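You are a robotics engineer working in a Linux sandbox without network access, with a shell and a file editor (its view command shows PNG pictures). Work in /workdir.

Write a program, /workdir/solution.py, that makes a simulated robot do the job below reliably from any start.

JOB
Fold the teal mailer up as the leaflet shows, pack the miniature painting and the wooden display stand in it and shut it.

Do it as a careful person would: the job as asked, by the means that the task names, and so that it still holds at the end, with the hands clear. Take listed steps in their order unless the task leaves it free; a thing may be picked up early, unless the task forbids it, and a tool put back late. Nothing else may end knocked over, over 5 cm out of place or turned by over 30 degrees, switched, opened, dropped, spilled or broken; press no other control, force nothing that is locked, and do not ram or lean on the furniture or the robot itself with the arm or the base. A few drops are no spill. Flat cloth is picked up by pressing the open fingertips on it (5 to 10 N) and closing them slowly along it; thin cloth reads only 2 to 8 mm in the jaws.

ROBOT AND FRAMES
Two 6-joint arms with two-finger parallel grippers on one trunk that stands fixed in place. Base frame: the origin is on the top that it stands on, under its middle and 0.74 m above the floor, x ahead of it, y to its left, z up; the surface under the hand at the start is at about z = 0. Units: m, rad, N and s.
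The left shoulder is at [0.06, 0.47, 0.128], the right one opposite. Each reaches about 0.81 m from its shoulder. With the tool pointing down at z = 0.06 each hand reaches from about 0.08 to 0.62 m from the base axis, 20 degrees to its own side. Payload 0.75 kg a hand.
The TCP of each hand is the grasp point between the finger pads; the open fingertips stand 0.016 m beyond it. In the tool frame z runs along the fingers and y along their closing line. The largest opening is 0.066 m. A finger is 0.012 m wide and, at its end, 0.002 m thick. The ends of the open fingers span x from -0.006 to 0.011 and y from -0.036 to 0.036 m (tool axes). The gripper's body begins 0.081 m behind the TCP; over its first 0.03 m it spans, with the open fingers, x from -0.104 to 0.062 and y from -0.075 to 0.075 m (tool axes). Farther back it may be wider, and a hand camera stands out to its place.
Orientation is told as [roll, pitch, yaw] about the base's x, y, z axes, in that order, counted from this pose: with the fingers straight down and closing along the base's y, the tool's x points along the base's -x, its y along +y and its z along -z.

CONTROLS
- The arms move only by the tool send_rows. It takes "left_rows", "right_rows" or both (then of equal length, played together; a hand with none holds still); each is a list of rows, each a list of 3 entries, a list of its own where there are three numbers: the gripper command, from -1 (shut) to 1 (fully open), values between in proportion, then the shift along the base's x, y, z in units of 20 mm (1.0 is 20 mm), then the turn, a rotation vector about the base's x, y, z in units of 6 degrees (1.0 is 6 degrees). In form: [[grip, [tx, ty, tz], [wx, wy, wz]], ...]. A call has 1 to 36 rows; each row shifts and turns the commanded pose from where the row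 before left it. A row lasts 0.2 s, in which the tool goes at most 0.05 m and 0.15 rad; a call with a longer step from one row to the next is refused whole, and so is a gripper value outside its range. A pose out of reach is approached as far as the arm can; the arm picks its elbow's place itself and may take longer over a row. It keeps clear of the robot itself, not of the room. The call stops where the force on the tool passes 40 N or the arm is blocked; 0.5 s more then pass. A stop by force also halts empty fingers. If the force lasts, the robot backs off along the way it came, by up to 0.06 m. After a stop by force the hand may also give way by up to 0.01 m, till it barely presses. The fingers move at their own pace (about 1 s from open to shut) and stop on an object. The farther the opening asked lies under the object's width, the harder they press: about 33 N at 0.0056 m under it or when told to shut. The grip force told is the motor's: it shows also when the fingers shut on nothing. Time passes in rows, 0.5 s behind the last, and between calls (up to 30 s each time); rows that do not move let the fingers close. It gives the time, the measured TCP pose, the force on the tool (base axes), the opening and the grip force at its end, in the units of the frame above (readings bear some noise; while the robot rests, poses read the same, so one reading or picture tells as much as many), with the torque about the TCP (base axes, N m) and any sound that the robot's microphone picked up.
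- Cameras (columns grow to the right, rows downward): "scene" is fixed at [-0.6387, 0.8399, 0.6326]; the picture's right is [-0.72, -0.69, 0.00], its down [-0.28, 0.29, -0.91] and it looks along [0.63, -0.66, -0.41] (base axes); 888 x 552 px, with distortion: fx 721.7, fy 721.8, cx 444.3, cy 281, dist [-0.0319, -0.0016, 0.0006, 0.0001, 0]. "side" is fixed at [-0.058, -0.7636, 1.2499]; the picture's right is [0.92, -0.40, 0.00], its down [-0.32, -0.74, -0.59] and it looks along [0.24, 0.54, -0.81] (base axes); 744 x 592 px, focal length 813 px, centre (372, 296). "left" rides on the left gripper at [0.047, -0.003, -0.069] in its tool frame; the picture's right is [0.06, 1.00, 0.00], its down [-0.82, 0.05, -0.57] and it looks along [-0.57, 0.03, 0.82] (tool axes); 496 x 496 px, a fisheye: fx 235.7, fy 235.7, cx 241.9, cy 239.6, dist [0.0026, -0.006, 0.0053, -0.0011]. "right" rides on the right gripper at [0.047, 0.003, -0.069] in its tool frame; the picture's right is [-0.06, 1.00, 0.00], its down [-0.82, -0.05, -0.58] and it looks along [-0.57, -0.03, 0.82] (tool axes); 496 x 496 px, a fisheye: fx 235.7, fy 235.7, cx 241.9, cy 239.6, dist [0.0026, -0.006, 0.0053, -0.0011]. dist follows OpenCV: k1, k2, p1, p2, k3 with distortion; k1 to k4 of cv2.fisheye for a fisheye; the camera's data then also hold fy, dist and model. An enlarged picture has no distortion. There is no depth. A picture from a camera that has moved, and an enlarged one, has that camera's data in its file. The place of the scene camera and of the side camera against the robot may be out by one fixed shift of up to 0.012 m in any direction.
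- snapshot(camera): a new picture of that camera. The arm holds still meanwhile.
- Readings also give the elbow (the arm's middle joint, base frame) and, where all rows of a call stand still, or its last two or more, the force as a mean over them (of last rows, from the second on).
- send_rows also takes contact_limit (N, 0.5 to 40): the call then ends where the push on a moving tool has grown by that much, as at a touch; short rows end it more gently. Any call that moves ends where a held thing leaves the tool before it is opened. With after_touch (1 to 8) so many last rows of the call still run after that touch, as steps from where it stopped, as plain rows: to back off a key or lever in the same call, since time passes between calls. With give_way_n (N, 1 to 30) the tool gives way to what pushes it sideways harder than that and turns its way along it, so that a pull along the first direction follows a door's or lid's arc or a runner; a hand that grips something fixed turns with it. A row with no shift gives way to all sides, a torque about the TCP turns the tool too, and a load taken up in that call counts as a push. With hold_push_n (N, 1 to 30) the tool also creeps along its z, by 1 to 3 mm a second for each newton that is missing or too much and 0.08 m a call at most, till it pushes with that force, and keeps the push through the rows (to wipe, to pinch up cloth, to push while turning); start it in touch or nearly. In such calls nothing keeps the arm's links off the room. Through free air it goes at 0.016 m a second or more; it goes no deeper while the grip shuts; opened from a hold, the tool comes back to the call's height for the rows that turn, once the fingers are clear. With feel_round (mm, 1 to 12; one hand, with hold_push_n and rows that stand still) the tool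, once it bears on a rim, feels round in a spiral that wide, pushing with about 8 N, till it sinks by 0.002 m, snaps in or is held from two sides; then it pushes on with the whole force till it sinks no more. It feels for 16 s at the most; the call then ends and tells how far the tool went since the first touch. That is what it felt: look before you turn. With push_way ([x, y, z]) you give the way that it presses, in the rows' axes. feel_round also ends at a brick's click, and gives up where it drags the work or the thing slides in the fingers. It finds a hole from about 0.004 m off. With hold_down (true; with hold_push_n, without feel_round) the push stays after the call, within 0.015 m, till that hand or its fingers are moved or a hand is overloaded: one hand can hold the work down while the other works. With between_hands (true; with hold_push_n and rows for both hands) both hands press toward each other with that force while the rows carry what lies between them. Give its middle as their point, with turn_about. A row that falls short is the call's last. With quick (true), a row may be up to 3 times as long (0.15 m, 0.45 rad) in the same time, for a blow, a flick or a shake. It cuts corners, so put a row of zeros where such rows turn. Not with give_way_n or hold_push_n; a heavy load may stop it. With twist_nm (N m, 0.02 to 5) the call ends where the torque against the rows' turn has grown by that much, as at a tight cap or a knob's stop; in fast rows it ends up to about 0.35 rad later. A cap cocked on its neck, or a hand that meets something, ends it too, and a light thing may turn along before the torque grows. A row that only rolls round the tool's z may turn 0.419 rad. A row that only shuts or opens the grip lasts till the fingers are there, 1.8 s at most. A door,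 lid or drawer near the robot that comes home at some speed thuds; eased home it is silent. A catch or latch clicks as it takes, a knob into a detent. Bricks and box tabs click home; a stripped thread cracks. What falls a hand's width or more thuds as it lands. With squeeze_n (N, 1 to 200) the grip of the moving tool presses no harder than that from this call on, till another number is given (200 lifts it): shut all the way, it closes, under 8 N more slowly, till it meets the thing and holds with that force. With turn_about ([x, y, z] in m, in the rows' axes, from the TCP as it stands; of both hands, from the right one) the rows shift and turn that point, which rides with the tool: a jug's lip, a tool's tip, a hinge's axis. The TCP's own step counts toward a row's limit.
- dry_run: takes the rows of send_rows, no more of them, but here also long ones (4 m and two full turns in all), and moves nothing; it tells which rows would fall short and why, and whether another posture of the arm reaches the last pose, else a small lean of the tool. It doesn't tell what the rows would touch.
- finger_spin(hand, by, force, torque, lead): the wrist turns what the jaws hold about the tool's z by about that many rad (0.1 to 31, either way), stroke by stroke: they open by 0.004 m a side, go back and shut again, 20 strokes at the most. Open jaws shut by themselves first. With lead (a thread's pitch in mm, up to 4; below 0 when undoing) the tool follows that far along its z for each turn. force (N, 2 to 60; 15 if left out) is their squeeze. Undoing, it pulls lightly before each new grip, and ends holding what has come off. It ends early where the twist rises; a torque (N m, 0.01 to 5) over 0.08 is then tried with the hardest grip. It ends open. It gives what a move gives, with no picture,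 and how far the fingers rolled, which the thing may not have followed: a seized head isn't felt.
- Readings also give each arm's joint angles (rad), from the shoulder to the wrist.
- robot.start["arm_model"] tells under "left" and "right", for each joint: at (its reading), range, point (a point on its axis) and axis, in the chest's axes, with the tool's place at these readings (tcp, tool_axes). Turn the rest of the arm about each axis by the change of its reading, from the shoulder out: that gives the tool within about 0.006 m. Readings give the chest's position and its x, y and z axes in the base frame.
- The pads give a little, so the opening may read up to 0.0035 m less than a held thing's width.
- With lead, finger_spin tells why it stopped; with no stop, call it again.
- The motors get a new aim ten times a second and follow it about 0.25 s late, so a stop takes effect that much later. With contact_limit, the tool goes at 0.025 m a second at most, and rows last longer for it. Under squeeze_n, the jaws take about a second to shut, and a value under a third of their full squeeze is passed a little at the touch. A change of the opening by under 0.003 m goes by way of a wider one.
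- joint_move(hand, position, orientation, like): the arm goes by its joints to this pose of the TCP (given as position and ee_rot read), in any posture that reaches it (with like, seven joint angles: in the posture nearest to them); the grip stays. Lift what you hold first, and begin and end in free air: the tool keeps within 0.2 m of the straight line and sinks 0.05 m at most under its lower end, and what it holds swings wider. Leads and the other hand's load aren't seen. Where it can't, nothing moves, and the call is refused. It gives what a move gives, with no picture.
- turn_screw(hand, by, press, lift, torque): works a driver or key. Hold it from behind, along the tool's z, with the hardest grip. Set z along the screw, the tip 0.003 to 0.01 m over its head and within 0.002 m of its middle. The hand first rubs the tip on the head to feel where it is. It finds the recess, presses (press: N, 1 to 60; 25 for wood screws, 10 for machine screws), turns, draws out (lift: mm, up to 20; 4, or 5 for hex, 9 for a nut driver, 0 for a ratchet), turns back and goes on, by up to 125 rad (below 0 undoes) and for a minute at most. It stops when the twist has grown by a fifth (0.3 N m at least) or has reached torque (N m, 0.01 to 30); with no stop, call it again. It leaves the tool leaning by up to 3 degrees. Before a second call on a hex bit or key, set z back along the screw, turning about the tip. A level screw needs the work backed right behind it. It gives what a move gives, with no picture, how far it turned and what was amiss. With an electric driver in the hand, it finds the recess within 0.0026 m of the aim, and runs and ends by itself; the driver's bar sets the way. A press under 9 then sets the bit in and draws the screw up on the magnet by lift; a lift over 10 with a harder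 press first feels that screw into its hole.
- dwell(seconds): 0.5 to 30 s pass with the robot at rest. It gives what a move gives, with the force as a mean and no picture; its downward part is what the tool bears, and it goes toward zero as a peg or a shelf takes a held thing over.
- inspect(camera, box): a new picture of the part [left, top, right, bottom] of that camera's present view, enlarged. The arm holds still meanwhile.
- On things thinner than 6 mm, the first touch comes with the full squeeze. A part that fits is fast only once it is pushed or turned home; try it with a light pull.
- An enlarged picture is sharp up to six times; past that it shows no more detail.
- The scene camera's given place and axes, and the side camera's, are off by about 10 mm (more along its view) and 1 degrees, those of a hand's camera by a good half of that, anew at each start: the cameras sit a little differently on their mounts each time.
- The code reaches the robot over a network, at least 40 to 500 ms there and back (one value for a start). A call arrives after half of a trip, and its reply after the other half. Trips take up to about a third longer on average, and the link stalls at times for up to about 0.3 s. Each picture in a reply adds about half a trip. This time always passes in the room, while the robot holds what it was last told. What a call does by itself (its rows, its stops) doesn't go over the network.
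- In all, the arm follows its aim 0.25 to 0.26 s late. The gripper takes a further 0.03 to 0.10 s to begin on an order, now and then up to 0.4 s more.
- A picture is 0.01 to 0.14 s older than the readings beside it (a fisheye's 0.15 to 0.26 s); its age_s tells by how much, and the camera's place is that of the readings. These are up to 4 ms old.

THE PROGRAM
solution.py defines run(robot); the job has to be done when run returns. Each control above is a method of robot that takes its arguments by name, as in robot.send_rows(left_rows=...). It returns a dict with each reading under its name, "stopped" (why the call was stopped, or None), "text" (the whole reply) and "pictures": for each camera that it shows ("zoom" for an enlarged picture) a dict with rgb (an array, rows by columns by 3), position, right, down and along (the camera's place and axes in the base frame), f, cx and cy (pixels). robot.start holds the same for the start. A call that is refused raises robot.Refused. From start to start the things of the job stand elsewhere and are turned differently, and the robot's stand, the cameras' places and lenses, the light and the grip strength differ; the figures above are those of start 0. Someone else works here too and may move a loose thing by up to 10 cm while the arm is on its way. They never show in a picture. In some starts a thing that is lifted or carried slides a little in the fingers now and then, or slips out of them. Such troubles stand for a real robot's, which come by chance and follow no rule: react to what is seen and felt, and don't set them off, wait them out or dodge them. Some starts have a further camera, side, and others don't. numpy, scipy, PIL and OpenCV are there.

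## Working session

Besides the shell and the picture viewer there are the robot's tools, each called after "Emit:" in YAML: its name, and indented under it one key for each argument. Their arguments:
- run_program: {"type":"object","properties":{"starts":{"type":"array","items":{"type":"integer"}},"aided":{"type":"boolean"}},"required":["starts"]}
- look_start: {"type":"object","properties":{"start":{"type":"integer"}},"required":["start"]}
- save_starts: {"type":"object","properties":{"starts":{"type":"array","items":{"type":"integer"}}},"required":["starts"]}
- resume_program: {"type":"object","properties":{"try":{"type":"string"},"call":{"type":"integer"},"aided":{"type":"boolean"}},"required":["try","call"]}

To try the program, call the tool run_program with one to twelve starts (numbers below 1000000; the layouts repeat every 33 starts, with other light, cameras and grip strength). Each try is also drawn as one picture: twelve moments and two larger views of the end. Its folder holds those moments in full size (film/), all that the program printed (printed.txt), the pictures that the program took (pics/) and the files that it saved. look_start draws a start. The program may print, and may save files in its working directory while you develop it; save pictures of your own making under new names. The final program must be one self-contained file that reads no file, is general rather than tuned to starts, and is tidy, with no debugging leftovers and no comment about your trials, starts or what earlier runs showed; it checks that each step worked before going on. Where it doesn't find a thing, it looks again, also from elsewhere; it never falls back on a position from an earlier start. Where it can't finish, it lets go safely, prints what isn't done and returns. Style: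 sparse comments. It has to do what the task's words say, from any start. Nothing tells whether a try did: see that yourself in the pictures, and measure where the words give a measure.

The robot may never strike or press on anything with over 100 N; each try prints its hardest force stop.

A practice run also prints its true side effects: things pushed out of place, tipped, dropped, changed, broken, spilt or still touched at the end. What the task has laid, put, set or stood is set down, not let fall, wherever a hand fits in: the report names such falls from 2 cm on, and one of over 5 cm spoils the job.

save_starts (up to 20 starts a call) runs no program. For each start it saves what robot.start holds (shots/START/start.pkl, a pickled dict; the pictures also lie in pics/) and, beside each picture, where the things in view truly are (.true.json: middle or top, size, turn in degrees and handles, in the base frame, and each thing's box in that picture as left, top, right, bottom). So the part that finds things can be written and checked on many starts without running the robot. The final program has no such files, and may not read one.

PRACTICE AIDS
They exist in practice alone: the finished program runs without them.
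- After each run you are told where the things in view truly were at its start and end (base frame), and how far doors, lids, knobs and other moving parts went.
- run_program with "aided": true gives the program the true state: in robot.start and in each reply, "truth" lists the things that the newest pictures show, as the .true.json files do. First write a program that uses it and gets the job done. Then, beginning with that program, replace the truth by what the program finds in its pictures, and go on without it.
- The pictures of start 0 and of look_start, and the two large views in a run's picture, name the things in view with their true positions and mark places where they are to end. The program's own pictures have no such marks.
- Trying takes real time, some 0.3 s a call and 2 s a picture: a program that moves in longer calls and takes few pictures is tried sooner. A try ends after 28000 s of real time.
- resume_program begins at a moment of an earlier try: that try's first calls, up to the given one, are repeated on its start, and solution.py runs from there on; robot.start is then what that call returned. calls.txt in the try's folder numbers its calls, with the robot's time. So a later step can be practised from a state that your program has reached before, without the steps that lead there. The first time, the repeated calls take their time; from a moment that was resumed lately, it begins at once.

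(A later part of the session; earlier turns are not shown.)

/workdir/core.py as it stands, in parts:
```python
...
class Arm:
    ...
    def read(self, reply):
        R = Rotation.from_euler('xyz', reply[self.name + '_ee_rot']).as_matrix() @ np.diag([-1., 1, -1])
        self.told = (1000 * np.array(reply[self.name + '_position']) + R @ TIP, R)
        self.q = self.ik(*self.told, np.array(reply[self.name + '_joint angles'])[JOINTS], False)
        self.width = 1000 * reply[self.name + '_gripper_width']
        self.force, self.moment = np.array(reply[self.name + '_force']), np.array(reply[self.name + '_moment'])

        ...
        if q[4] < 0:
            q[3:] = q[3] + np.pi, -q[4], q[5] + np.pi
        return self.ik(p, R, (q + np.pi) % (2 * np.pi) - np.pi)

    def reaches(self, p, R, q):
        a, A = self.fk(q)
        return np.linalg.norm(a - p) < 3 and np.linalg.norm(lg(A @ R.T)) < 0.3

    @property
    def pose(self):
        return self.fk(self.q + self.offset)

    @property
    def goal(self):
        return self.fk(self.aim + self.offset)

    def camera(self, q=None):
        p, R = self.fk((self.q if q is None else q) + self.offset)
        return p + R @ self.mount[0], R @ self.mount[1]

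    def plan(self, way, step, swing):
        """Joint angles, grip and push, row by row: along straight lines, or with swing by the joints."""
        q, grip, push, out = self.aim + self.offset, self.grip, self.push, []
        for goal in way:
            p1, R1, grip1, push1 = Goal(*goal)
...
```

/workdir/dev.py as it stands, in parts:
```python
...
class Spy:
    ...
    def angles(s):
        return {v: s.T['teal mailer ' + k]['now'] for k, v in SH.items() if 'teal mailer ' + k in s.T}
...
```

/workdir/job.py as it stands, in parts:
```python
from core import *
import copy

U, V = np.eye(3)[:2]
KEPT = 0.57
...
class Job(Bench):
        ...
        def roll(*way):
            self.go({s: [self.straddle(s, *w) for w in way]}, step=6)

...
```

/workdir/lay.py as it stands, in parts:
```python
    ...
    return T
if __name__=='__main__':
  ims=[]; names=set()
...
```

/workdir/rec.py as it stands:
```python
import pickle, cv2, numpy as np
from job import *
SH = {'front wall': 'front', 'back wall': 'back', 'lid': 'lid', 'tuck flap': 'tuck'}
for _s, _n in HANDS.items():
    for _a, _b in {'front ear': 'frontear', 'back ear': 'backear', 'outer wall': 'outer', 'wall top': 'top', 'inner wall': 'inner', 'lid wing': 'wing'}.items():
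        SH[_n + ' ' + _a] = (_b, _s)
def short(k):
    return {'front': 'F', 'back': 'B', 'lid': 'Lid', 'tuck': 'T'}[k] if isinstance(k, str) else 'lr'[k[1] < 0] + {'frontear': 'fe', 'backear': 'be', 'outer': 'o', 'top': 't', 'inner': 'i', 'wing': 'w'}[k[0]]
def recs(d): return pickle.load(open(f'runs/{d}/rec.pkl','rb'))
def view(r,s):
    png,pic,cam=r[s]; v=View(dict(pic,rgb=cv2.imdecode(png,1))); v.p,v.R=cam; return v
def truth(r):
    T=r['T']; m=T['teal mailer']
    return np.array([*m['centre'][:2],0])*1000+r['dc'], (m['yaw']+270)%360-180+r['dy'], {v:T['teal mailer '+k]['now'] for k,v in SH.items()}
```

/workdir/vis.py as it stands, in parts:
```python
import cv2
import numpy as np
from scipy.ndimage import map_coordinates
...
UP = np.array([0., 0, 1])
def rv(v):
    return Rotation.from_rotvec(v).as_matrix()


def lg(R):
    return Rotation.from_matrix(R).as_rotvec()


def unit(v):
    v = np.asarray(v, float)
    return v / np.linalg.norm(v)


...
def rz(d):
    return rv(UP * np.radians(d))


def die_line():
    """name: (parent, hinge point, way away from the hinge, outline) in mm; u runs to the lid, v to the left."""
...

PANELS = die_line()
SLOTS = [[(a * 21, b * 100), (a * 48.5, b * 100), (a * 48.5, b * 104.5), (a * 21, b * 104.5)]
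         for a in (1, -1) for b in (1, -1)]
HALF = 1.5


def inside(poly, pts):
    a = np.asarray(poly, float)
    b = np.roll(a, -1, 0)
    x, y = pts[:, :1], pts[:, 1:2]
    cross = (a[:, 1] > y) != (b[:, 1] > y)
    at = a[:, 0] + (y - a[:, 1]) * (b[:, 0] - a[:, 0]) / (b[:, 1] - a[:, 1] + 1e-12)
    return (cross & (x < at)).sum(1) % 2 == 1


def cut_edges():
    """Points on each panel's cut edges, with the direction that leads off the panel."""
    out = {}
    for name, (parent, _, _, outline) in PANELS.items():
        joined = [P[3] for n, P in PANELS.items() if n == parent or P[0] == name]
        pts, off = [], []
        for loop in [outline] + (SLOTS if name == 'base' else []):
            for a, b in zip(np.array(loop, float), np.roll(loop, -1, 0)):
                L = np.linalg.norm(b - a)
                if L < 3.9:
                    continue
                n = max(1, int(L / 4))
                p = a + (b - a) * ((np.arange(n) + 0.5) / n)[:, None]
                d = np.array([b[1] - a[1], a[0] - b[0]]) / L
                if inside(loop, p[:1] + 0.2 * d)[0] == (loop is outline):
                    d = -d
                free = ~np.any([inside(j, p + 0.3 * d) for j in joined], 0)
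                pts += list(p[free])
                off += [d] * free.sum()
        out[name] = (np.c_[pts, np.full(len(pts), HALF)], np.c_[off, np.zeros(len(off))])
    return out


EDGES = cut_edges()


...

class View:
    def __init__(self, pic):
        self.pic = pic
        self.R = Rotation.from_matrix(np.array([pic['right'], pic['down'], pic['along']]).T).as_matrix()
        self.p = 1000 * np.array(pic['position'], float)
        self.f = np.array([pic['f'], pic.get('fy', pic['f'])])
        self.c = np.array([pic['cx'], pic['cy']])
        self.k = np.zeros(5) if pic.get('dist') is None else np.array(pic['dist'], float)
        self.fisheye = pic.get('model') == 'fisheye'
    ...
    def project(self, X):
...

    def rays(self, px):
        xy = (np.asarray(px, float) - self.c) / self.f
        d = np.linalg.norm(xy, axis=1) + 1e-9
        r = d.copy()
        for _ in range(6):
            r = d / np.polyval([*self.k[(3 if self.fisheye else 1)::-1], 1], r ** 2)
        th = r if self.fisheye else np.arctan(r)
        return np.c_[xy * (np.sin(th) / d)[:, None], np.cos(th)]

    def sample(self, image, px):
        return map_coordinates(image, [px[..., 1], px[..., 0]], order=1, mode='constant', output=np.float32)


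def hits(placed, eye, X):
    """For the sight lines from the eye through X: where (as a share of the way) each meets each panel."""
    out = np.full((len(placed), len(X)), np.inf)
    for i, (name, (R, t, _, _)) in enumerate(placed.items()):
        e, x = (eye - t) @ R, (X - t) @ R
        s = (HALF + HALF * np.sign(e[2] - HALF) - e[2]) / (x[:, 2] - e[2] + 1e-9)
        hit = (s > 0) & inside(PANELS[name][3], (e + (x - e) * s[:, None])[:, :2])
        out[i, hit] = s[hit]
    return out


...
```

View /tmp/a.png

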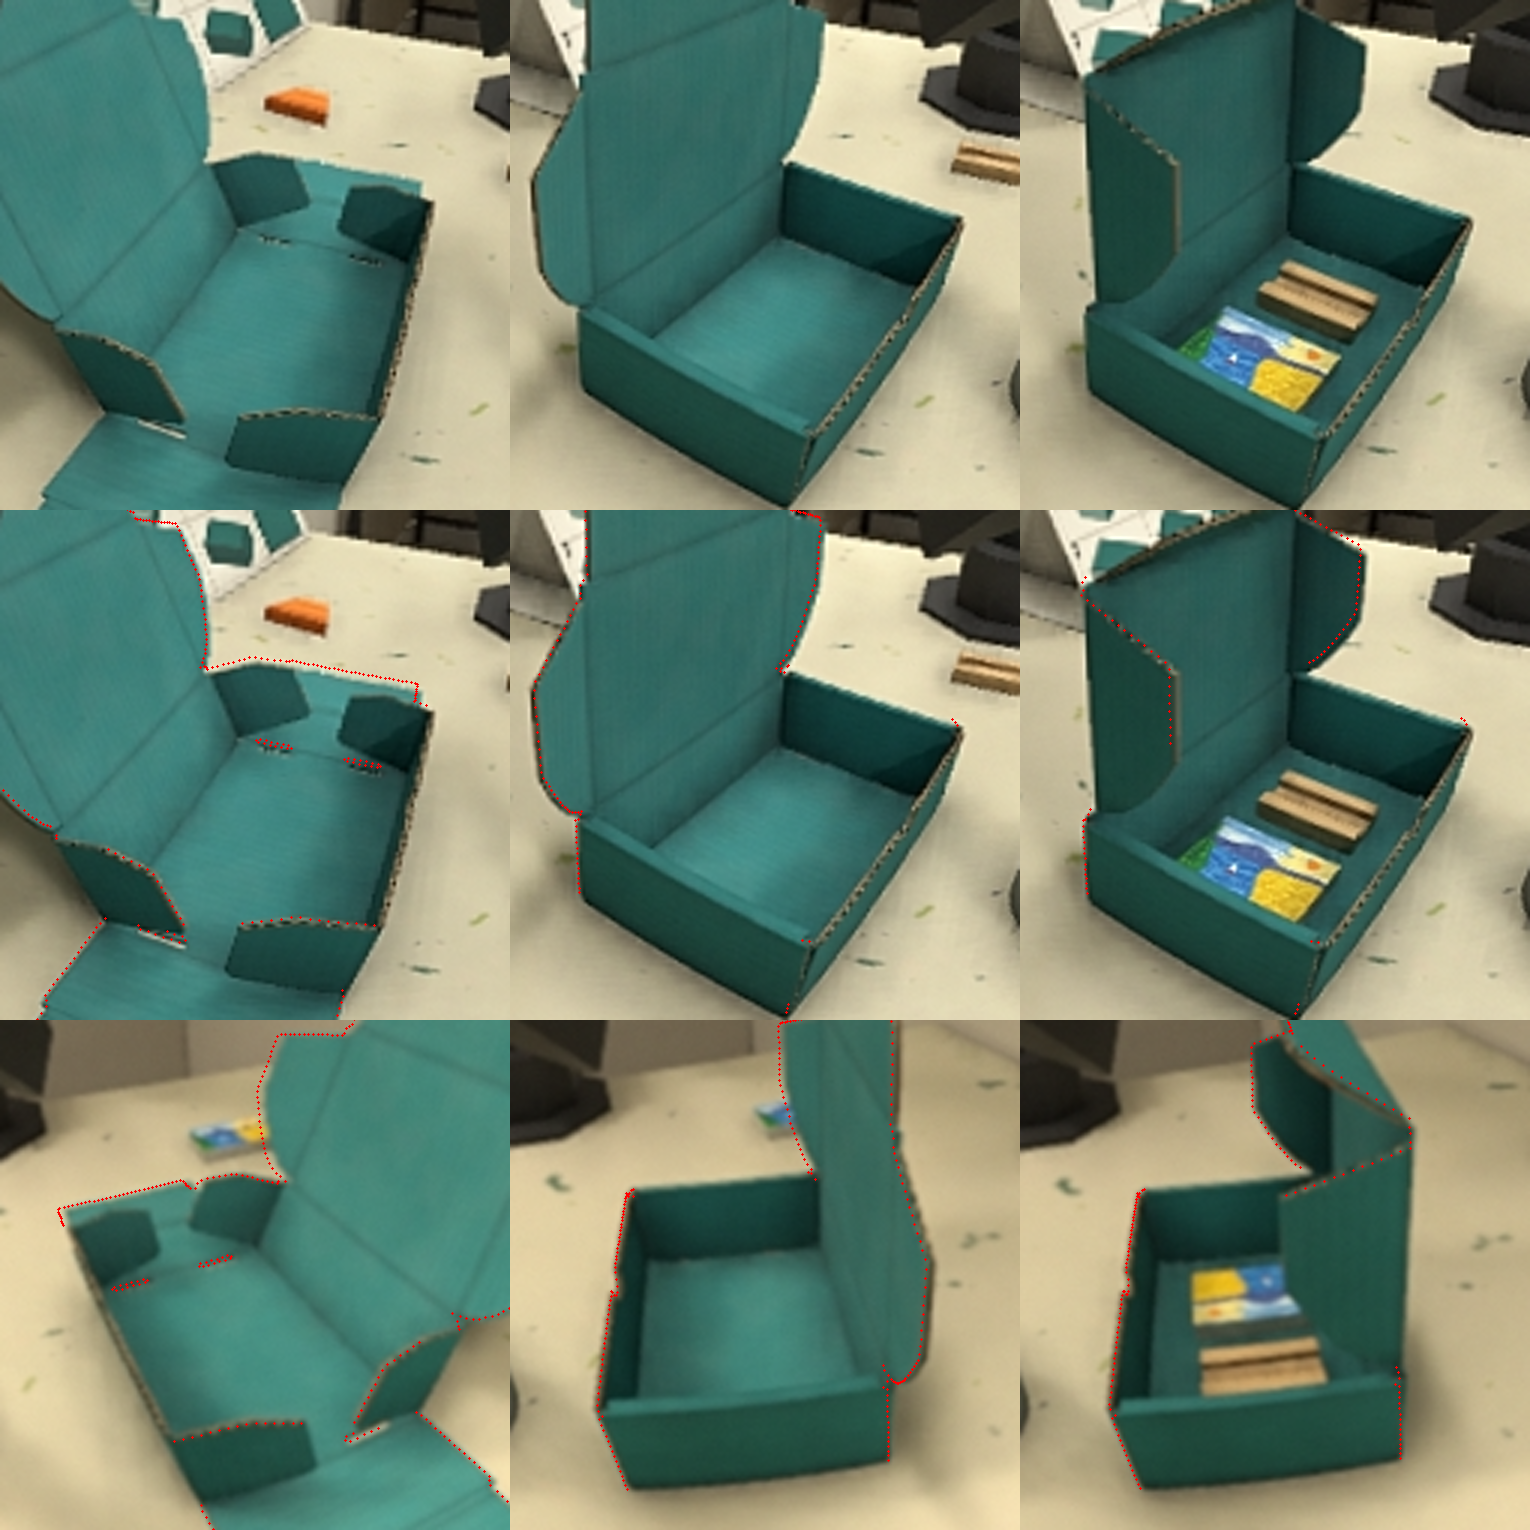

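```bash
cd /workdir; cp vis.py vis_old1.py; cp core.py core_old1.py; cp job.py job_old2.py; python3 - <<'E'
s=open('vis.py').read()
a=s.index('PANELS = die_line()'); b=s.index('class View:'); c=s.index('def hits(')
head=s[:a]; viewc=s[b:c]
mid='''PANELS = die_line()
NAMES = list(PANELS)
SLOTS = [[(a * 21, b * 100), (a * 48.5, b * 100), (a * 48.5, b * 104.5), (a * 21, b * 104.5)]
         for a in (1, -1) for b in (1, -1)]
HALF = 1.5


def panel_map():
    labels = np.full((1400, 1400), -1, np.int8)
    for i, (*_, outline) in enumerate(PANELS.values()):
        cv2.fillPoly(labels, [np.round(2 * np.array(outline) + 700).astype(np.int32)], i)
    return labels


LABELS = panel_map()


def panel_at(X):
    """The number of the panel at these points of the flat blank, or -1."""
    i = np.clip(2 * X[..., :2] + 700.5, 0, 1399).astype(int)
    return LABELS[i[..., 1], i[..., 0]]


def edge_samples():
    """Points along each panel's rim: place, direction off the panel, the panel's number, and whether it is a cut."""
    out = []
    for i, (*_, outline) in enumerate(PANELS.values()):
        for loop in [outline] + (SLOTS if i == 0 else []):
            for a, b in zip(np.array(loop, float), np.roll(loop, -1, 0)):
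                n = int(np.linalg.norm(b - a) / 3.9)
                for p in (a + (b - a) * (k + 0.5) / n for k in range(n)):
                    d = unit([b[1] - a[1], a[0] - b[0]])
                    slot = loop is not outline
                    d *= np.sign(d @ (np.mean(loop, 0) - p)) if slot else 1 - 2 * (panel_at(p + 1.2 * d) == i)
                    cut = slot or panel_at(p + 0.8 * d) < 0
                    out.append(([*p + d * (not cut), HALF], [*d, 0], i, cut))
    return map(np.array, zip(*out))


RIM, OFF, OWNER, CUT = edge_samples()


def fold(angles):
    """Each panel's placement (R, t) and its hinge (point, axis) in the mailer's frame."""
    out = {}
    for name, (parent, at, way, _) in PANELS.items():
        R, t = out[parent][:2] if parent else (np.eye(3), np.zeros(3))
        at, axis = np.array([*at, HALF]), np.array([way[1], -way[0], 0])
        Q = R @ rv(axis * np.radians(angles.get(name, 0)))
        out[name] = (Q, R @ at + t - Q @ at, R @ at + t, R @ axis)
    return out


def chain(name):
    return [name] + chain(PANELS[name][0]) if name else []


CARRIES = np.array([[hinge in chain(name) for hinge in NAMES] for name in NAMES])


'''
tail='''class Mailer:
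    def __init__(self, centre, yaw, angles):
        self.centre, self.yaw, self.angles = np.array(centre, float), yaw, dict(angles)
        M = rz(yaw)
        Q, t, hinges, axes = map(np.array, zip(*fold(angles).values()))
        self.Q, self.t, self.hinges, self.axes = M @ Q, t @ M.T + centre, hinges @ M.T + centre, axes @ M.T

    def bent(self, angles):
        return Mailer(self.centre, self.yaw, {**self.angles, **angles})

    def place(self, X, owner):
        return np.einsum('nij,nj->ni', self.Q[owner], X) + self.t[owner]

    def hits(self, eye, X):
        """For the sight lines from the eye through X: where (as a share of the way) each meets each panel."""
        e, d = (eye - self.t)[:, None] @ self.Q, (X - eye) @ self.Q
        s = (HALF + HALF * np.sign(e[..., 2] - HALF) - e[..., 2]) / (d[..., 2] + 1e-9)
        return np.where((s > 0) & (panel_at(e + d * s[..., None]) == np.arange(len(s))[:, None]), s, np.inf)


class Edges:
    """The rims that a view should show; where ends is set the teal ends there, elsewhere only its shade changes."""

    def __init__(self, view, mailer):
        eye = ((view.p - mailer.t)[:, None] @ mailer.Q)[OWNER, 0]
        flat = RIM + UP * HALF * np.sign(eye[:, 2:] - HALF)
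        dist = np.linalg.norm(eye - flat, axis=1)
        sight, X, off = (eye - flat) / dist[:, None], mailer.place(flat, OWNER), mailer.place(OFF, OWNER) - mailer.t[OWNER]
        inner, outer = mailer.hits(view.p, X - 2.5 * off), mailer.hits(view.p, X + 4 * off)
        inner[OWNER, np.arange(len(X))] = outer[OWNER, np.arange(len(X))] = np.inf
        behind = (outer.min(0) - 1) * dist
        ends = np.isinf(behind) | CUT & ((sight * OFF).sum(1) * 3 * view.f[0] / dist > 0.8)
        normals = mailer.Q[:, :, 2]
        shaded = CUT & (behind > 6) & (np.abs((normals[OWNER] * normals[outer.argmin(0)]).sum(1)) < 0.8)
        keep = (np.abs(sight[:, 2]) > 0.1) & ((inner.min(0) - 1) * dist > -1) & (behind > -1) & (ends | shaded)
        px = view.pixels(X)
        keep &= (view.sample(view.robot, px) == 0) & (view.sample(view.light, px) > 0) & ((X - view.p) @ view.R[:, 2] > 0.2 * dist)
        self.view, self.flat, self.owner, self.ends = view, flat[keep], OWNER[keep], ends[keep]
        self.X, self.off, self.px, self.outline = X[keep], off[keep], px[keep], np.isinf(behind[keep])
        normal = (view.pixels(self.X + np.cross(normals[self.owner], self.off)) - self.px)[:, ::-1] * [1, -1]
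        normal *= np.sign(((view.pixels(self.X + self.off) - self.px) * normal).sum(1))[:, None]
        self.normal = normal / (np.linalg.norm(normal, axis=1)[:, None] + 1e-9)

    def find(self, reach):
        """Along each normal: how far off the edge lies in the picture, and whether one was found."""
        view, s = self.view, np.arange(-reach - 3, reach + 3.1, 0.5)
        at = self.px[:, None] + self.normal[:, None] * s[:, None]
        teal = view.sample(view.teal, at)
        drop = teal[:, :-4] - teal[:, 4:]
        drop[~self.ends] = np.abs(drop[~self.ends])
        good = np.roll(view.sample(view.card, at) > 0.5, 1, 1)[:, :-4] & (drop > 0.14 * teal[:, :-4] + 2)
        good &= view.sample(view.robot, at)[:, 2:-2] == 0
        good[:, 1:-1] &= (drop[:, 1:-1] >= drop[:, :-2]) & (drop[:, 1:-1] >= drop[:, 2:])
        good[:, [0, -1]] = False
        s = s[2:-2]
        j = np.clip(np.where(good, np.minimum(drop, 25) / (1 + (2 * s / reach) ** 2), 0).argmax(1), 1, len(s) - 2)
        i = np.arange(len(at))
        a, b, c = drop[i, j - 1], drop[i, j], drop[i, j + 1]
        return s[j] + 0.25 * np.clip((a - c) / np.minimum(a - 2 * b + c, -1e-6), -1, 1), good[i, j]

    def misses(self, mailer, target):
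        """How far the edges lie from their targets, their places, and how they move in the picture with these."""
        X = mailer.place(self.flat, self.owner)
        now, *moved = ((self.view.pixels(X + d) * self.normal).sum(1) for d in np.r_[[0 * UP], 0.1 * np.eye(3)])
        return target - now, X, (np.array(moved) - now).T / 0.1


def fit(views, mailer, spread, slack, reaches):
    """Moves the mailer (x, y, yaw, hinges: by spread) and the cameras (by slack: mm, degrees) till the edges match."""
    n = 3 + len(NAMES)
    sigma = np.r_[spread, np.tile(np.repeat(slack, 3), len(views))] + 1e-4
    x, first, cameras = np.zeros(len(sigma)), mailer, [(view.p, view.R) for view in views]
    for reach in reaches:
        edges, scale = [Edges(view, mailer) for view in views], max(0.6, reach / 5)
        seen = [(d + (e.px * e.normal).sum(1), found) for e in edges for d, found in [e.find(reach)]]
        for _ in range(4):
            H, g = np.diag(sigma ** -2), -x / sigma ** 2
            for k, (e, (target, found)) in enumerate(zip(edges, seen)):
                miss, X, G = e.misses(mailer, target)
                J = np.zeros((len(X), len(x)))
                J[:, :2], J[:, 2] = G[:, :2], np.radians(np.cross(X - mailer.centre, G)[:, 2])
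                J[:, 3:n] = np.radians((np.cross(X[:, None] - mailer.hinges, G[:, None]) * mailer.axes).sum(2)) * CARRIES[e.owner]
                J[:, n + 6 * k:n + 6 * k + 6] = np.c_[-G, np.radians(np.cross(G, X - e.view.p))]
                w = found / (1 + (miss / scale) ** 2) / (2.5 * scale) ** 2
                H, g = H + J.T @ (J * w[:, None]), g + J.T @ (w * miss)
            x += np.linalg.solve(H, g)
            mailer = Mailer(first.centre + [*x[:2], 0], first.yaw + x[2], {h: first.angles.get(h, 0) + a for h, a in zip(NAMES, x[3:])})
            for view, (p, R), d in zip(views, cameras, x[n:].reshape(-1, 6)):
                view.p, view.R = p + d[:3], rv(np.radians(d[3:])) @ R
    return mailer, np.linalg.inv(H)


def agreement(views, mailer, within=1.5):
    """For each panel: how many of its rim's points match the pictures, and how many should be seen."""
    out = np.zeros((2, len(NAMES)))
    for view in views:
        edges = Edges(view, mailer)
        d, found = edges.find(within + 1)
        out += [np.bincount(edges.owner, w, len(NAMES)) for w in (found & (np.abs(d) < within), None)]
    return out
'''
viewc=viewc.replace('''    def rays(self, px):''','''    def pixels(self, X):
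        return self.project((X - self.p) @ self.R)

    def rays(self, px):''')
open('vis.py','w').write(head+mid+viewc+tail)
E
cat > v2.py <<'E'
from rec import *
import sys,time
np.set_printoptions(precision=1, suppress=True, linewidth=200)
for d in sys.argv[1:]:
    print(d)
    for r in recs(d):
        if r['kind']!='look': continue
        m=Mailer(*truth(r)); out=[]
        t=time.time()
        for s in (1,-1):
            v=view(r,s); p,R=v.p,v.R
            fit([v],m,np.zeros(3+len(NAMES)),(1,1),(10,6,4,3))
            a=agreement([v],m).sum(1)
            out.append(f'{v.p-p} {np.degrees(lg(v.R@R.T)).round(2).tolist()} {a[0]:.0f}/{a[1]:.0f}')
        print(r['name'].ljust(9),*out,f'{time.time()-t:.1f}')
E
python3 v2.py 076_start20 076_start12
```

```text
076_start20
park      [-0.1  1.4 -0.1] [-0.6, -0.18, 0.23] 490/502 [-0.4 -1.4  1. ] [0.14, 0.12, 0.16] 416/455 0.4
aside     [-0.2  1.4 -0.1] [-0.66, -0.21, 0.18] 489/503 [-0.3 -1.3  1. ] [0.12, 0.22, 0.16] 419/457 0.4
aside     [-0.2  1.6  0. ] [-0.62, -0.19, 0.13] 487/503 [-0.5 -1.3  1. ] [0.2, 0.13, 0.07] 422/457 0.3
pry       [ 0.2  1.6 -0.1] [-0.56, -0.26, -0.01] 488/502 [-0.8 -1.3  1. ] [0.24, 0.22, 0.05] 417/458 0.3
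lid       [-0.3  1.   0.1] [-0.56, -0.09, 0.37] 448/469 [ 0.4 -0.4  0.4] [0.13, 0.17, 0.41] 412/437 0.3
drag      [-2.2  0.2  0.3] [-0.65, -0.18, 0.55] 489/497 [ 0.6 -1.6  0.2] [-0.04, -0.37, 0.91] 484/508 0.3
rfront    [-0.1  0.3  0.1] [-0.61, -0.05, 0.29] 494/500 [ 0.7 -1.5  0.2] [0.13, 0.1, 0.49] 486/511 0.3
back      [-0.5  0.7 -0.1] [-0.66, -0.08, 0.26] 459/486 [ 0.6 -0.9 -0.4] [0.1, 0.04, 0.47] 482/502 0.3
front     [-0.7 -0.1 -0.1] [-0.56, -0.02, 0.33] 431/466 [ 1.1 -1.2 -0.2] [0.09, -0.02, 0.58] 511/578 0.3
ears1     [-1.  -0.4  0.2] [-0.67, 0.07, 0.53] 449/480 [ 0.4 -1.1 -0.3] [-0.16, -0.27, 0.71] 395/520 0.3
ears-1    [-0.9 -0.3  0.3] [-0.54, 0.07, 0.58] 435/470 [ 1.  -0.3 -0.2] [-0.01, -0.19, 0.73] 433/543 0.3
raised1   [-0.5 -0.2  0.2] [-0.66, 0.16, 0.45] 471/523 [ 1.1 -0.3 -0. ] [-0.06, -0.17, 0.63] 461/557 0.3
locked1   [0.5 0.9 0.3] [-0.53, -0.15, 0.25] 389/433 [ 0.8 -0.7  1.1] [0.07, 0.26, 0.36] 382/423 0.3
raised-1  [0.1 0.9 0.5] [-0.35, -0.15, 0.24] 361/426 [ 0.2 -0.7  0.6] [0.11, 0.39, 0.35] 431/497 0.3
locked-1  [-0.2  0.7  0.8] [-0.37, 0.04, 0.41] 347/376 [ 0.9 -2.1  0.9] [0.06, 0.28, 0.49] 330/359 0.3
packp     [-0.2  0.7  0.7] [-0.39, -0.0, 0.29] 333/360 [ 0.7 -2.   0.6] [0.03, 0.32, 0.54] 329/359 0.3
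packd     [-0.4  0.7  0.8] [-0.37, 0.01, 0.26] 361/404 [ 0.9 -2.1  0.8] [0.03, 0.3, 0.45] 337/360 0.3
wings     [-0.3  0.9  1. ] [-0.39, 0.0, 0.27] 328/376 [ 0.4 -1.4  1.1] [0.03, 0.21, 0.55] 316/384 0.4
tuck      [-0.   0.5  0.6] [-0.37, 0.03, 0.27] 283/339 [ 0.1 -1.6  1.2] [0.07, 0.38, 0.27] 330/418 0.4
pinch-1   [-0.2  0.3  0.8] [-0.44, 0.46, 0.79] 256/319 [ 1.2 -1.8  2. ] [-0.03, 0.59, -0.05] 273/414 0.4
pinch1    [0.1 0.8 0.9] [-0.45, 0.02, 0.44] 291/351 [ 0.9 -1.9  1.9] [0.12, 0.59, -0.1] 313/410 0.4
shut      [-0.2  0.3  0.6] [-0.24, 0.24, 0.57] 331/366 [-0.9 -1.7  1.3] [0.13, 0.47, -0.24] 248/283 0.3
shut      [-0.2  1.1  0.7] [-0.08, -0.98, -0.68] 170/263 [-0.1  0.1 -0.1] [-0.32, 0.53, -0.4] 166/239 0.3
076_start12
park      [-0.4  1.5  1.8] [-0.7, -0.11, 0.57] 392/417 [-0.  -2.4  0.5] [0.43, 0.12, -0.0] 451/520 0.3
aside     [-0.5  1.5  1.8] [-0.7, -0.19, 0.56] 394/421 [-0.  -2.5  0.5] [0.43, 0.14, 0.05] 456/520 0.3
aside     [-0.4  1.4  1.8] [-0.69, -0.15, 0.46] 397/421 [-0.  -2.5  0.5] [0.46, 0.13, 0.07] 456/520 0.3
pry       [-0.   0.9  1.5] [-0.64, -0.24, 0.42] 397/423 [-0.4 -2.6  0.7] [0.43, 0.25, -0.13] 460/521 0.3
lid       [0.2 1.3 1.3] [-0.71, -0.17, 0.37] 380/405 [ 0.1 -1.7  0. ] [0.45, 0.26, 0.04] 459/517 0.3
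drag      [-1.1  1.3  1. ] [-0.73, -0.25, 0.39] 446/465 [-0.8 -2.5  0.8] [0.25, -0.1, 0.35] 484/514 0.3
rfront    [-0.3  0.6  0.8] [-0.92, -0.07, 0.44] 445/458 [-0.1 -2.9  0.6] [0.4, 0.18, 0.19] 472/498 0.3
back      [-0.4  1.   0.6] [-0.78, -0.13, 0.37] 436/471 [ 0.1 -2.4  0.3] [0.35, 0.27, 0.19] 492/518 0.3
front     [-0.3  0.2  0.7] [-0.81, -0.06, 0.44] 474/543 [ 0.  -2.5  0.3] [0.21, 0.06, 0.28] 443/491 0.3
ears1     [-0.1  0.   0.7] [-0.76, -0.16, 0.41] 407/505 [-0.3 -2.3  0.2] [0.15, -0.03, 0.26] 445/521 0.4
ears-1    [-0.4  0.2  0.5] [-0.67, -0.28, 0.41] 396/505 [-0.2 -1.6  0.6] [0.14, 0.03, 0.13] 406/504 0.4
raised1   [ 0.1  0.1 -0.3] [-0.75, -0.27, 0.5] 419/516 [ 0.4 -1.3  0.4] [0.18, 0.01, 0.3] 411/551 0.3
locked1   [0.3 1.9 1.1] [-0.77, -0.24, 0.29] 434/494 [ 0.3 -1.4  1.6] [0.14, 0.42, 0.05] 382/450 0.3
raised-1  [-0.1  1.9  1.2] [-0.69, -0.19, 0.34] 389/503 [ 0.2 -2.2  0.8] [0.25, 0.15, 0.18] 385/445 0.3
locked-1  [-0.2  2.2  1.9] [-0.51, -0.26, 0.15] 330/431 [-0.2 -2.4  1. ] [0.32, 0.47, 0.16] 353/391 0.3
packp     [-0.2  1.9  1.8] [-0.45, -0.23, 0.21] 334/433 [-0.1 -2.6  1. ] [0.27, 0.46, 0.11] 333/387 0.3
packd     [0.  2.2 1.8] [-0.48, -0.28, 0.05] 327/432 [-0.2 -2.4  1. ] [0.32, 0.44, 0.03] 343/387 0.3
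wings     [-0.   2.3  2. ] [-0.5, -0.27, 0.22] 294/391 [-0.3 -1.9  1.5] [0.2, 0.45, 0.03] 308/400 0.3
tuck      [0.  1.4 1.1] [-0.45, -0.04, 0.37] 223/323 [-0.1 -1.7  0.8] [0.01, -0.04, 0.38] 256/336 0.3
pinch-1   [0.1 1.5 1. ] [-0.37, -0.53, -0.07] 202/322 [-0.2 -1.5  0.9] [0.15, 0.34, -0.0] 224/333 0.3
pinch1    [0.  1.  1.5] [-0.34, -0.46, 0.31] 253/372 [ 0.1 -1.6  0.7] [0.03, -0.31, 0.43] 236/321 0.4
shut      [-0.3  1.4  1.3] [-1.02, 0.19, 0.8] 231/337 [-0.3 -1.   0.7] [0.26, -0.43, 0.37] 173/252 0.2
press     [-0.1  1.1  0.9] [-0.59, 0.1, 1.09] 222/330 [-0.4 -1.   0.7] [0.32, -0.61, 0.32] 217/296 0.3
end       [-0.   1.   0.9] [-0.63, 0.22, 1.08] 233/330 [-0.4 -1.   0.6] [0.33, -0.58, 0.4] 211/296 0.3
```

```bash
cd /workdir; cat >> vis.py <<'E'


def search(views, mailer, far, turn, step):
    """Shifts and turns the mailer to where its outline best parts teal from the rest; gives that share too."""
    reach = np.arange(-far, far + 1, step)
    shifts, turns = np.array([(x, y, 0) for x in reach for y in reach]), np.arange(-turn, turn + 1, 0.4 * step)
    score, count = np.zeros((len(turns), len(shifts))), 1
    for view in views:
        edges = Edges(view, mailer)
        X, off = edges.X[edges.outline][::4], edges.off[edges.outline][::4]
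        sight = (X - view.p) / np.linalg.norm(X - view.p, axis=1)[:, None]
        off = np.cross(sight, np.cross(off, sight))
        off *= 0.8 * step / np.linalg.norm(off, axis=1)[:, None]
        count += len(X)
        for k, a in enumerate(turns):
            for sign in (1, -1):
                Y = (X - sign * off - mailer.centre) @ rz(a).T + mailer.centre + shifts[:, None]
                score[k] += sign * view.sample(view.card, view.pixels(Y.reshape(-1, 3)), 0).reshape(len(shifts), -1).sum(1)
    score = score / count - 0.001 * (np.abs(turns)[:, None] + 0.4 * np.linalg.norm(shifts, axis=1))
    k, i = np.unravel_index(score.argmax(), score.shape)
    return Mailer(mailer.centre + shifts[i], mailer.yaw + turns[k], mailer.angles), score.max()


def likeness(views, mailer, within=1.5):
    matched, shown = agreement(views, mailer, within).sum(1)
    wrong = sum((np.isfinite(mailer.hits(view.p, view.p + rays)).any(0) != card).sum() for view in views for rays, card in [view.probes])
    return matched - 0.4 * shown - 0.5 * wrong


def track(views, guesses, loose):
    """The mailer as the views show it, from guesses at it; loose names the hinges that may stand at any angle."""
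    def refine(mailer, reaches):
        spread = [20, 20, 10] + [8 if h in loose else 2.5 for h in NAMES]
        return fit([copy.copy(view) for view in views], mailer, spread, (0.3, 0.1), reaches)[0]

    def doubtful(mailer, hinge):
        matched, shown = agreement(views, mailer) @ CARRIES[:, NAMES.index(hinge)]
        return matched < 0.6 * shown + 4
    best, most = None, -np.inf
    for guess in guesses:
        mailer = refine(search(views, guess, 120, 40, 10)[0], (10, 6, 4, 3))
        for hinge in loose:
            if doubtful(mailer, hinge):
                tries = [mailer] + [mailer.bent({hinge: a}) for a in range(-40 if 'ear' in hinge[0] else -4, 125, 4)]
                mailer = refine(max(tries, key=lambda m: likeness(views, m, 3)), (6, 4, 3))
        score = likeness(views, mailer)
        if score > most:
            best, most = mailer, score
        if not any(doubtful(mailer, hinge) for hinge in loose + ['base']):
            break
    return best
E
python3 - <<'E'
s=open('/workdir/vis.py').read()
s=s.replace('import cv2\n','import copy\nimport cv2\n',1)
s=s.replace('''    def sample(self, image, px):
        return map_coordinates(image, [px[..., 1], px[..., 0]], order=1,''','''    @property
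    def probes(self):
        """Sight lines through a grid of pixels that the robot does not fill, and whether each shows teal."""
        rows, cols = np.nonzero(~self.robot[::6, ::6])
        rays = self.rays(6 * np.c_[cols, rows]) @ self.R.T
        return rays[rays[:, 2] < 0], self.card[6 * rows, 6 * cols][rays[:, 2] < 0]

    def sample(self, image, px, order=1):
        return map_coordinates(image, [px[..., 1], px[..., 0]], order=order,''')
open('/workdir/vis.py','w').write(s)
E
cat > v3.py <<'E'
from rec import *
import sys,time
np.set_printoptions(precision=1, suppress=True, linewidth=200)
def side(s): return {('outer',s):90,('top',s):81,('inner',s):98,('frontear',s):90,('backear',s):90}
EXP={'pry':{('wing',1):22},'lid':{'back':36,('wing',1):28},'rfront':{'front':23},'back':{'back':70},'front':{'front':92,('frontear',1):-35,('frontear',-1):-35},
 'wings':{('wing',1):53,('wing',-1):53},'tuck':{'tuck':56},'shut':{'lid':80,'tuck':97,'back':91},'press':{'lid':91,'tuck':89}}
for s in (1,-1):
    EXP['ears%d'%s]={'front':83,'back':64,('frontear',s):78,('backear',s):79}; EXP['raised%d'%s]={('outer',s):44,'front':87,('frontear',s):84}
    EXP['locked%d'%s]={'back':88,'front':87,**side(s)}; EXP['pinch%d'%s]={('wing',s):89}
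mode=sys.argv[1]
for d in sys.argv[2:]:
    print(d); corr=None; L=[r for r in recs(d) if r['kind']=='look']; prev=L[0]
    for r in L:
        if corr is None:
            corr={}; m=Mailer(*truth(r))
            for s in (1,-1):
                v=view(r,s); p,R=v.p,v.R; fit([v],m,np.zeros(3+len(NAMES)),(2,1),(10,6,4,3)); corr[s]=(v.p-p,v.R@R.T)
        exp=EXP.get(r['name'],{}); last=Mailer(*truth(prev)); src=r if mode=='ok' else prev; prev=r
        if mode!='ok' and not exp: continue
        V=[view(src,s) for s in (1,-1)]
        for v,s in zip(V,(1,-1)): v.p,v.R=v.p+corr[s][0],corr[s][1]@v.R
        t=time.time(); m=track(V,[last.bent(exp),last][:1+bool(exp)],[h for h in NAMES if h in exp]); T=Mailer(*truth(src)); a=agreement(V,m).sum(1)
        print(r['name'].ljust(9),(m.centre-T.centre)[:2],f'{m.yaw-T.yaw:.1f} {a[0]/a[1]:.2f} {time.time()-t:.1f}s',*[f'{short(h)}={m.angles[h]:.0f}/{T.angles[h]:.0f}' for h in T.angles if abs(m.angles[h]-T.angles[h])>2.5])
E
python3 v3.py ok 076_start20 076_start12
```

```text
076_start20
park      [0.1 0.2] -0.0 0.95 1.8s
aside     [0.3 0.3] 0.0 0.94 1.8s
aside     [ 0.2 -0. ] 0.0 0.95 1.9s
pry       [ 0.6 -0.4] 0.2 0.96 1.6s
lid       [-0.2 -0.8] -0.3 0.94 1.9s
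drag      [-0.3  0.7] -0.7 0.96 1.8s
rfront    [-0.   0.5] -0.2 0.97 1.9s
back      [ 0.1 -0.3] -0.2 0.93 1.8s
front     [0.1 0.3] -0.4 0.86 2.0s
ears1     [-0.1  0.5] -0.6 0.87 12.7s lfe=74/77 lbe=77/80
ears-1    [-0.1 -0.2] -0.6 0.85 1.7s rfe=74/78 rbe=76/78
raised1   [0.4 0. ] -0.6 0.84 9.2s lfe=81/85 lbe=77/80 rfe=74/78
locked1   [-0.3 -0.6] -0.0 0.82 15.0s lfe=84/90 lbe=55/90 lt=72/82 li=93/98 rbe=75/78
raised-1  [ 0.8 -0.9] 0.1 0.86 6.2s lt=78/82 rfe=80/84 rbe=79/83
locked-1  [1.1 0.2] -0.4 0.84 12.5s rfe=83/90 ro=86/90 rt=69/81
packp     [1.5 0.4] -0.3 0.84 0.8s
packd     [1.4 0.7] -0.3 0.87 0.8s
wings     [ 1.4 -0.2] -0.4 0.87 0.9s rw=49/52
tuck      [ 1.3 -0.1] 0.0 0.78 1.0s rw=49/52
pinch-1   [ 0.9 -0.5] -0.7 0.76 1.1s rw=92/89
pinch1    [0.3 0.3] -0.1 0.81 5.5s lw=83/88 rt=81/84 ri=98/95
shut      [ 1.7 -0.3] 0.1 0.63 2.2s Lid=88/38 T=88/69
shut      [-0.  -1.4] -0.0 0.83 2.9s Lid=51/58
076_start12
park      [-0.   0.1] -0.0 0.90 1.5s
aside     [-0.   0.2] -0.0 0.90 1.1s
aside     [0.1 0.2] 0.0 0.90 1.1s
pry       [-0.4  0.4] 0.2 0.90 1.1s
lid       [-0.5 -0.2] 0.2 0.89 1.2s
drag      [0.8 0.4] -0.2 0.94 1.1s
rfront    [0.9 1.5] -0.1 0.95 1.2s
back      [1.  0.7] 0.0 0.93 1.4s
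front     [0.8 1.4] -0.2 0.87 7.9s
ears1     [0.3 1. ] -0.1 0.83 1.3s lfe=76/78
ears-1    [0.2 0.6] 0.0 0.80 9.6s lfe=76/78 lbe=76/78 rfe=74/79 rbe=75/78
raised1   [0.3 0.6] -0.2 0.79 9.2s F=83/88 lfe=80/84 rfe=75/79 rbe=75/78
locked1   [0.7 0.2] 0.3 0.78 21.1s lbe=56/90 lt=69/80 rfe=75/79 rbe=75/78 ro=-3/1
raised-1  [1.  0.1] 0.0 0.77 7.3s lt=75/80 rfe=77/84 rbe=78/83
locked-1  [ 1.9 -0.2] 0.2 0.71 20.4s lt=69/80 li=96/99 rfe=83/90 rt=35/80 ri=22/99
packp     [1.8 0.4] 0.2 0.73 1.1s
packd     [1.8 0.4] 0.4 0.79 1.1s
wings     [1.1 0.2] 0.2 0.70 1.2s lw=49/53 rw=50/52
tuck      [ 1.4 -0.6] -0.2 0.67 5.1s Lid=-1/1 lt=77/80 lw=49/53 rw=49/52
pinch-1   [ 0.7 -0.6] 0.2 0.65 5.0s lt=78/80 lw=49/53 rw=101/90
pinch1    [ 0.8 -1.5] -0.6 0.66 1.0s lw=85/89
shut      [1.6 0.8] -0.3 0.70 2.1s F=83/87 B=94/91 T=91/98 lo=93/90 ro=93/90
press     [ 1.  -2.5] -0.3 0.73 4.8s B=94/91
end       [ 1.7 -2. ] -0.3 0.68 0.9s B=94/91
```

```bash
cd /workdir; cat > v1.py <<'E'
from rec import *
import sys
def corrections(L):
    corr={}; r=L[0]; m=Mailer(*truth(r))
    for s in (1,-1):
        v=view(r,s); p,R=v.p,v.R; fit([v],m,np.zeros(3+len(NAMES)),(2,1),(10,6,4,3)); corr[s]=(v.p-p,v.R@R.T)
    return corr
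def views(r,corr):
    V=[view(r,s) for s in (1,-1)]
    for v,s in zip(V,(1,-1)): v.p,v.R=v.p+corr[s][0],corr[s][1]@v.R
    return V
def crop(v,m,k=3,half=100):
    c=v.pixels(m.centre+np.array([[20,0,70.]]))[0].round().astype(int)
    im=cv2.copyMakeBorder(v.pic['rgb'],half,half,half,half,0)[c[1]:c[1]+2*half,c[0]:c[0]+2*half]
    im=cv2.resize(im,None,fx=k,fy=k,interpolation=cv2.INTER_CUBIC)
    e=Edges(v,m); d,f=e.find(2.5); ok=f&(abs(d)<1.5)
    for q,o,en in zip((e.px-c+half+.5)*k-.5,ok,e.ends): cv2.circle(im,tuple(q.round().astype(int)),1,((255,255,0) if en else (0,255,255)) if o else (255,0,0) if en else (255,0,255),-1)
    return im[::-1,::-1]
if __name__=='__main__':
    L=[r for r in recs(sys.argv[1]) if r['kind']=='look']; corr=corrections(L); R={r['name']:r for r in L}; ims=[]
    for n in sys.argv[2:]:
        V=views(R[n],corr); m=fit(V,Mailer(*truth(R[n])),[5,5,2]+[0]*len(NAMES),(.3,.1),(6,4,3))[0]
        ims.append(np.vstack([crop(v,m,4,90) for v in V]))
    cv2.imwrite('/tmp/a.png',np.hstack(ims)[...,::-1])
E
python3 v1.py 076_start12 tuck end
```

```text
(no output)
```

View /tmp/a.png

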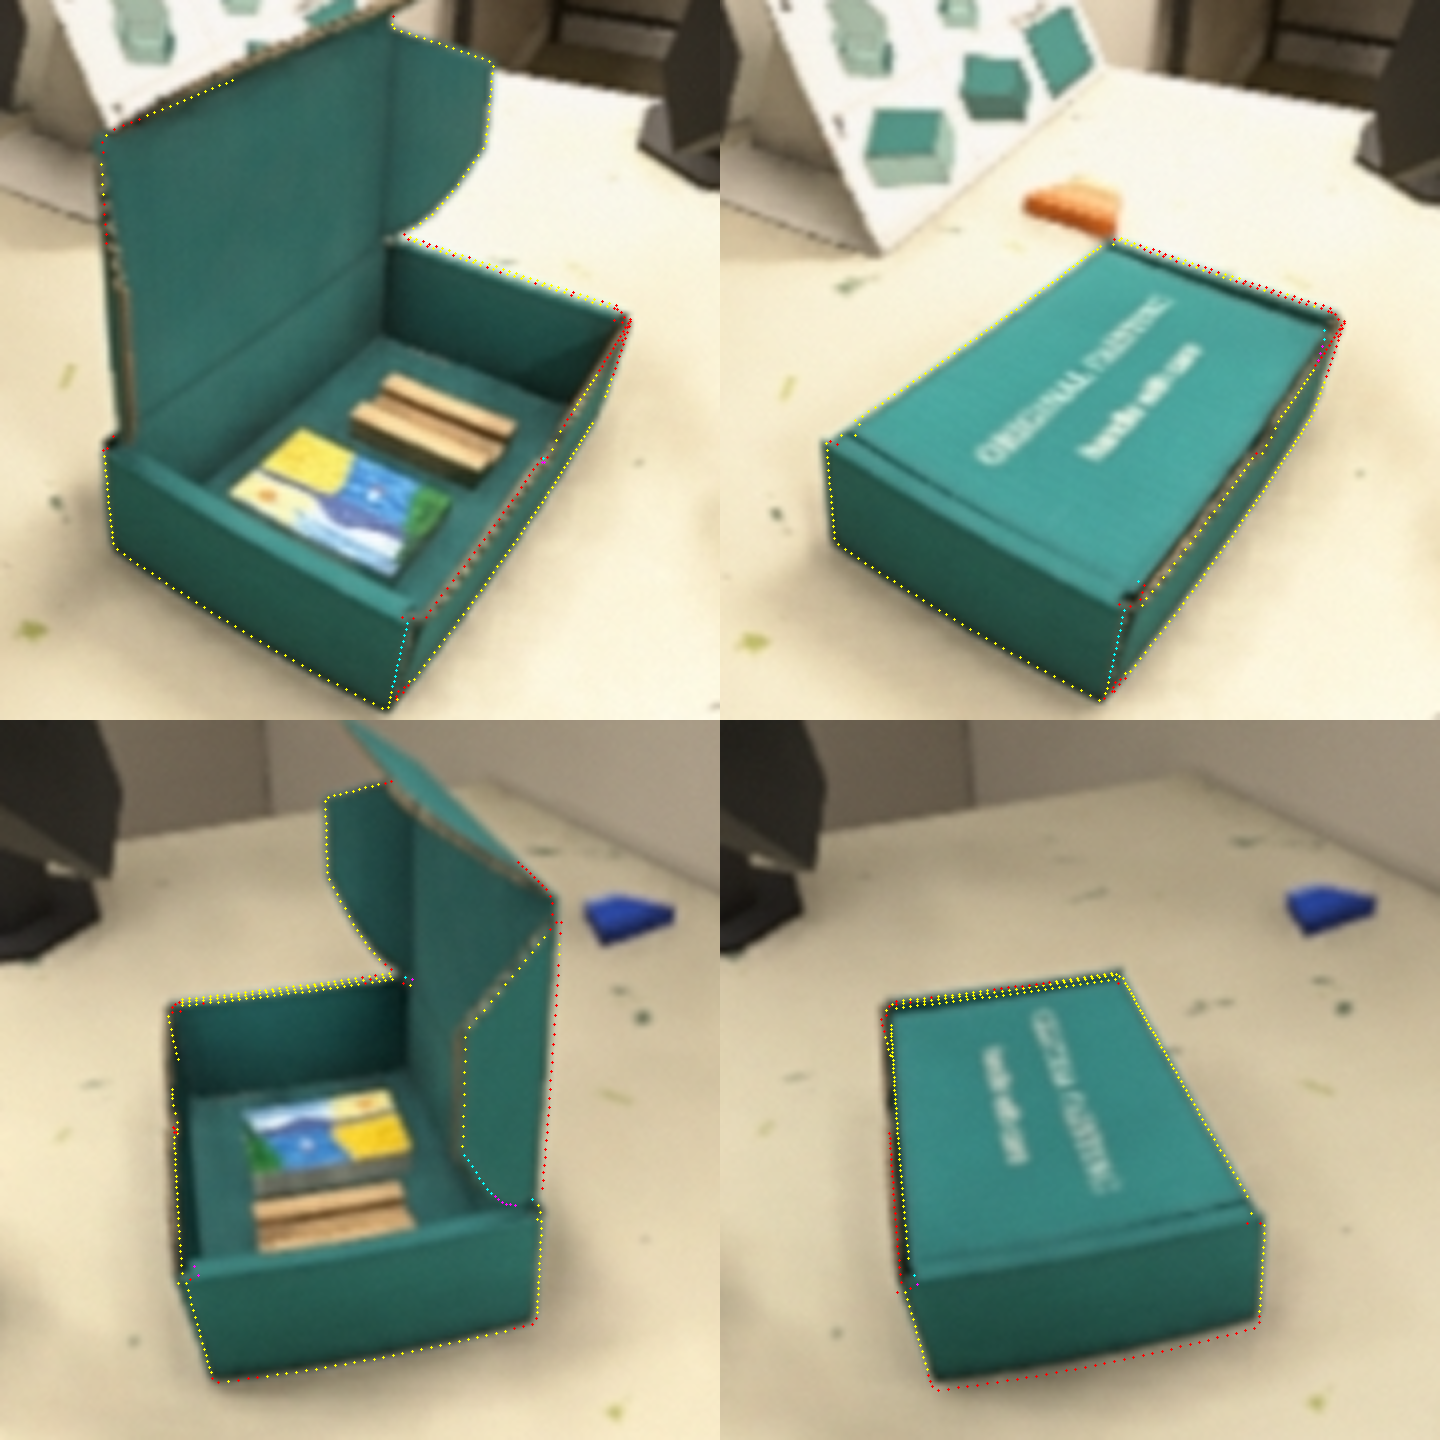

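```bash
cd /workdir; python3 - <<'E'
s=open('vis.py').read()
s=s.replace("mailer.hits(view.p, X + 4 * off)\n","mailer.hits(view.p, X + np.where(CUT, 4, 2)[:, None] * off)\n")
s=s.replace("out.append(([*p + d * (not cut), HALF]","out.append(([*p, HALF]")
s=s.replace("self.view, self.flat,","self.cut = CUT[keep]\n        self.view, self.flat,")
open('vis.py','w').write(s)
E
cat > v4.py <<'E'
from v1 import *
import vis
from scipy.optimize import least_squares
np.set_printoptions(precision=2, suppress=True, linewidth=200)
D=[]
for d in ('076_start12','076_start20','076_start21','076_start31'):
    L=[r for r in recs(d) if r['kind']=='look']; corr=corrections(L)
    for r in L[3:]:
        V=views(r,corr); m=fit(V,Mailer(*truth(r)),[5,5,2]+[.3]*len(NAMES),(1,.2),(6,4,3))[0]
        for v in V:
            e=Edges(v,m); dd,f=e.find(4); t=dd+(e.px*e.normal).sum(1); miss,X,G=e.misses(m,t)
            # parameters: hinge z; hinge moved outward (panel + children shift) per kind; cut extension per kind; fold extension; px bias; face thickness
            kinds=['front','back','lid','tuck','frontear','backear','wing','outer','top','inner']; kind=np.array([kinds.index(n if isinstance(n,str) else n[0]) for n in NAMES])
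            par=np.array([NAMES.index(PANELS[n][0]) if PANELS[n][0] else 0 for n in NAMES]); way=np.array([[*PANELS[n][2],0] for n in NAMES])
            J=np.zeros((len(X),26))
            for h in range(1,len(NAMES)):
                c=CARRIES[e.owner,h]; dQ=m.Q[par[h]]-m.Q[h]
                J[:,0]+=c*(G@dQ[:,2]); J[:,1+kind[h-0]]+=0
                J[:,1+kind[h]]+=c*(G@(dQ@way[h]))
            go=(G*e.off).sum(1); J[:,11]=go*~e.cut; J[:,12]=go*e.cut; J[:,13]=e.outline; J[:,14]=e.ends&~e.outline; J[:,15]=~e.ends
            J[:,16]=(G*m.Q[e.owner,:,2]).sum(1)*np.sign(e.flat[:,2]-HALF)
            N=np.c_[-G,np.radians(np.cross(G,X-v.p))]
            D.append((J[f,:17],N[f],miss[f]))
x=np.zeros(17); ys=[np.zeros(6) for _ in D]
for it in range(8):
    H=np.eye(17)/4; g=np.zeros(17); res=[]
    for k,(J,N,miss) in enumerate(D):
        r=miss-J@x-N@ys[k]; w=1/(1+(r/.7)**2)/4; P=np.diag(np.r_[[1/4]*3,[1/.1]*3]); A=np.linalg.inv(N.T@(N*w[:,None])+P); B=J.T@(N*w[:,None])
        H+=J.T@(J*w[:,None])-B@A@B.T; g+=J.T@(w*miss)-B@A@(N.T@(w*miss)); ys[k]=A@(N.T@(w*(miss-J@x))); res.append(r)
    x=np.linalg.solve(H,g); print(np.median(abs(np.concatenate(res))).round(3),end=' ')
print(); print(dict(zip(['hz']+kinds+['foldext','cutext','sil','brown','shade','face'],x.round(2).tolist())))
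E
sed -i 's/kind=np.array(\[kinds.index(n if isinstance(n,str) else n\[0\]) for n in NAMES\])/kind=np.array([0]+[kinds.index(n if isinstance(n,str) else n[0]) for n in NAMES[1:]])/' v4.py; python3 v4.py
```

```text
Traceback (most recent call last):
  File "/workdir/v4.py", line 7, in <module>
    L=[r for r in recs(d) if r['kind']=='look']; corr=corrections(L)
                                                      ~~~~~~~~~~~^^^
  File "/workdir/v1.py", line 4, in corrections
    corr={}; r=L[0]; m=Mailer(*truth(r))
                               ~~~~~^^^
  File "/workdir/rec.py", line 14, in truth
    return np.array([*m['centre'][:2],0])*1000+r['dc'], (m['yaw']+270)%360-180+r['dy'], {v:T['teal mailer '+k]['now'] for k,v in SH.items()}
                                                                                           ~^^^^^^^^^^^^^^^^^^
KeyError: 'teal mailer front wall'
```

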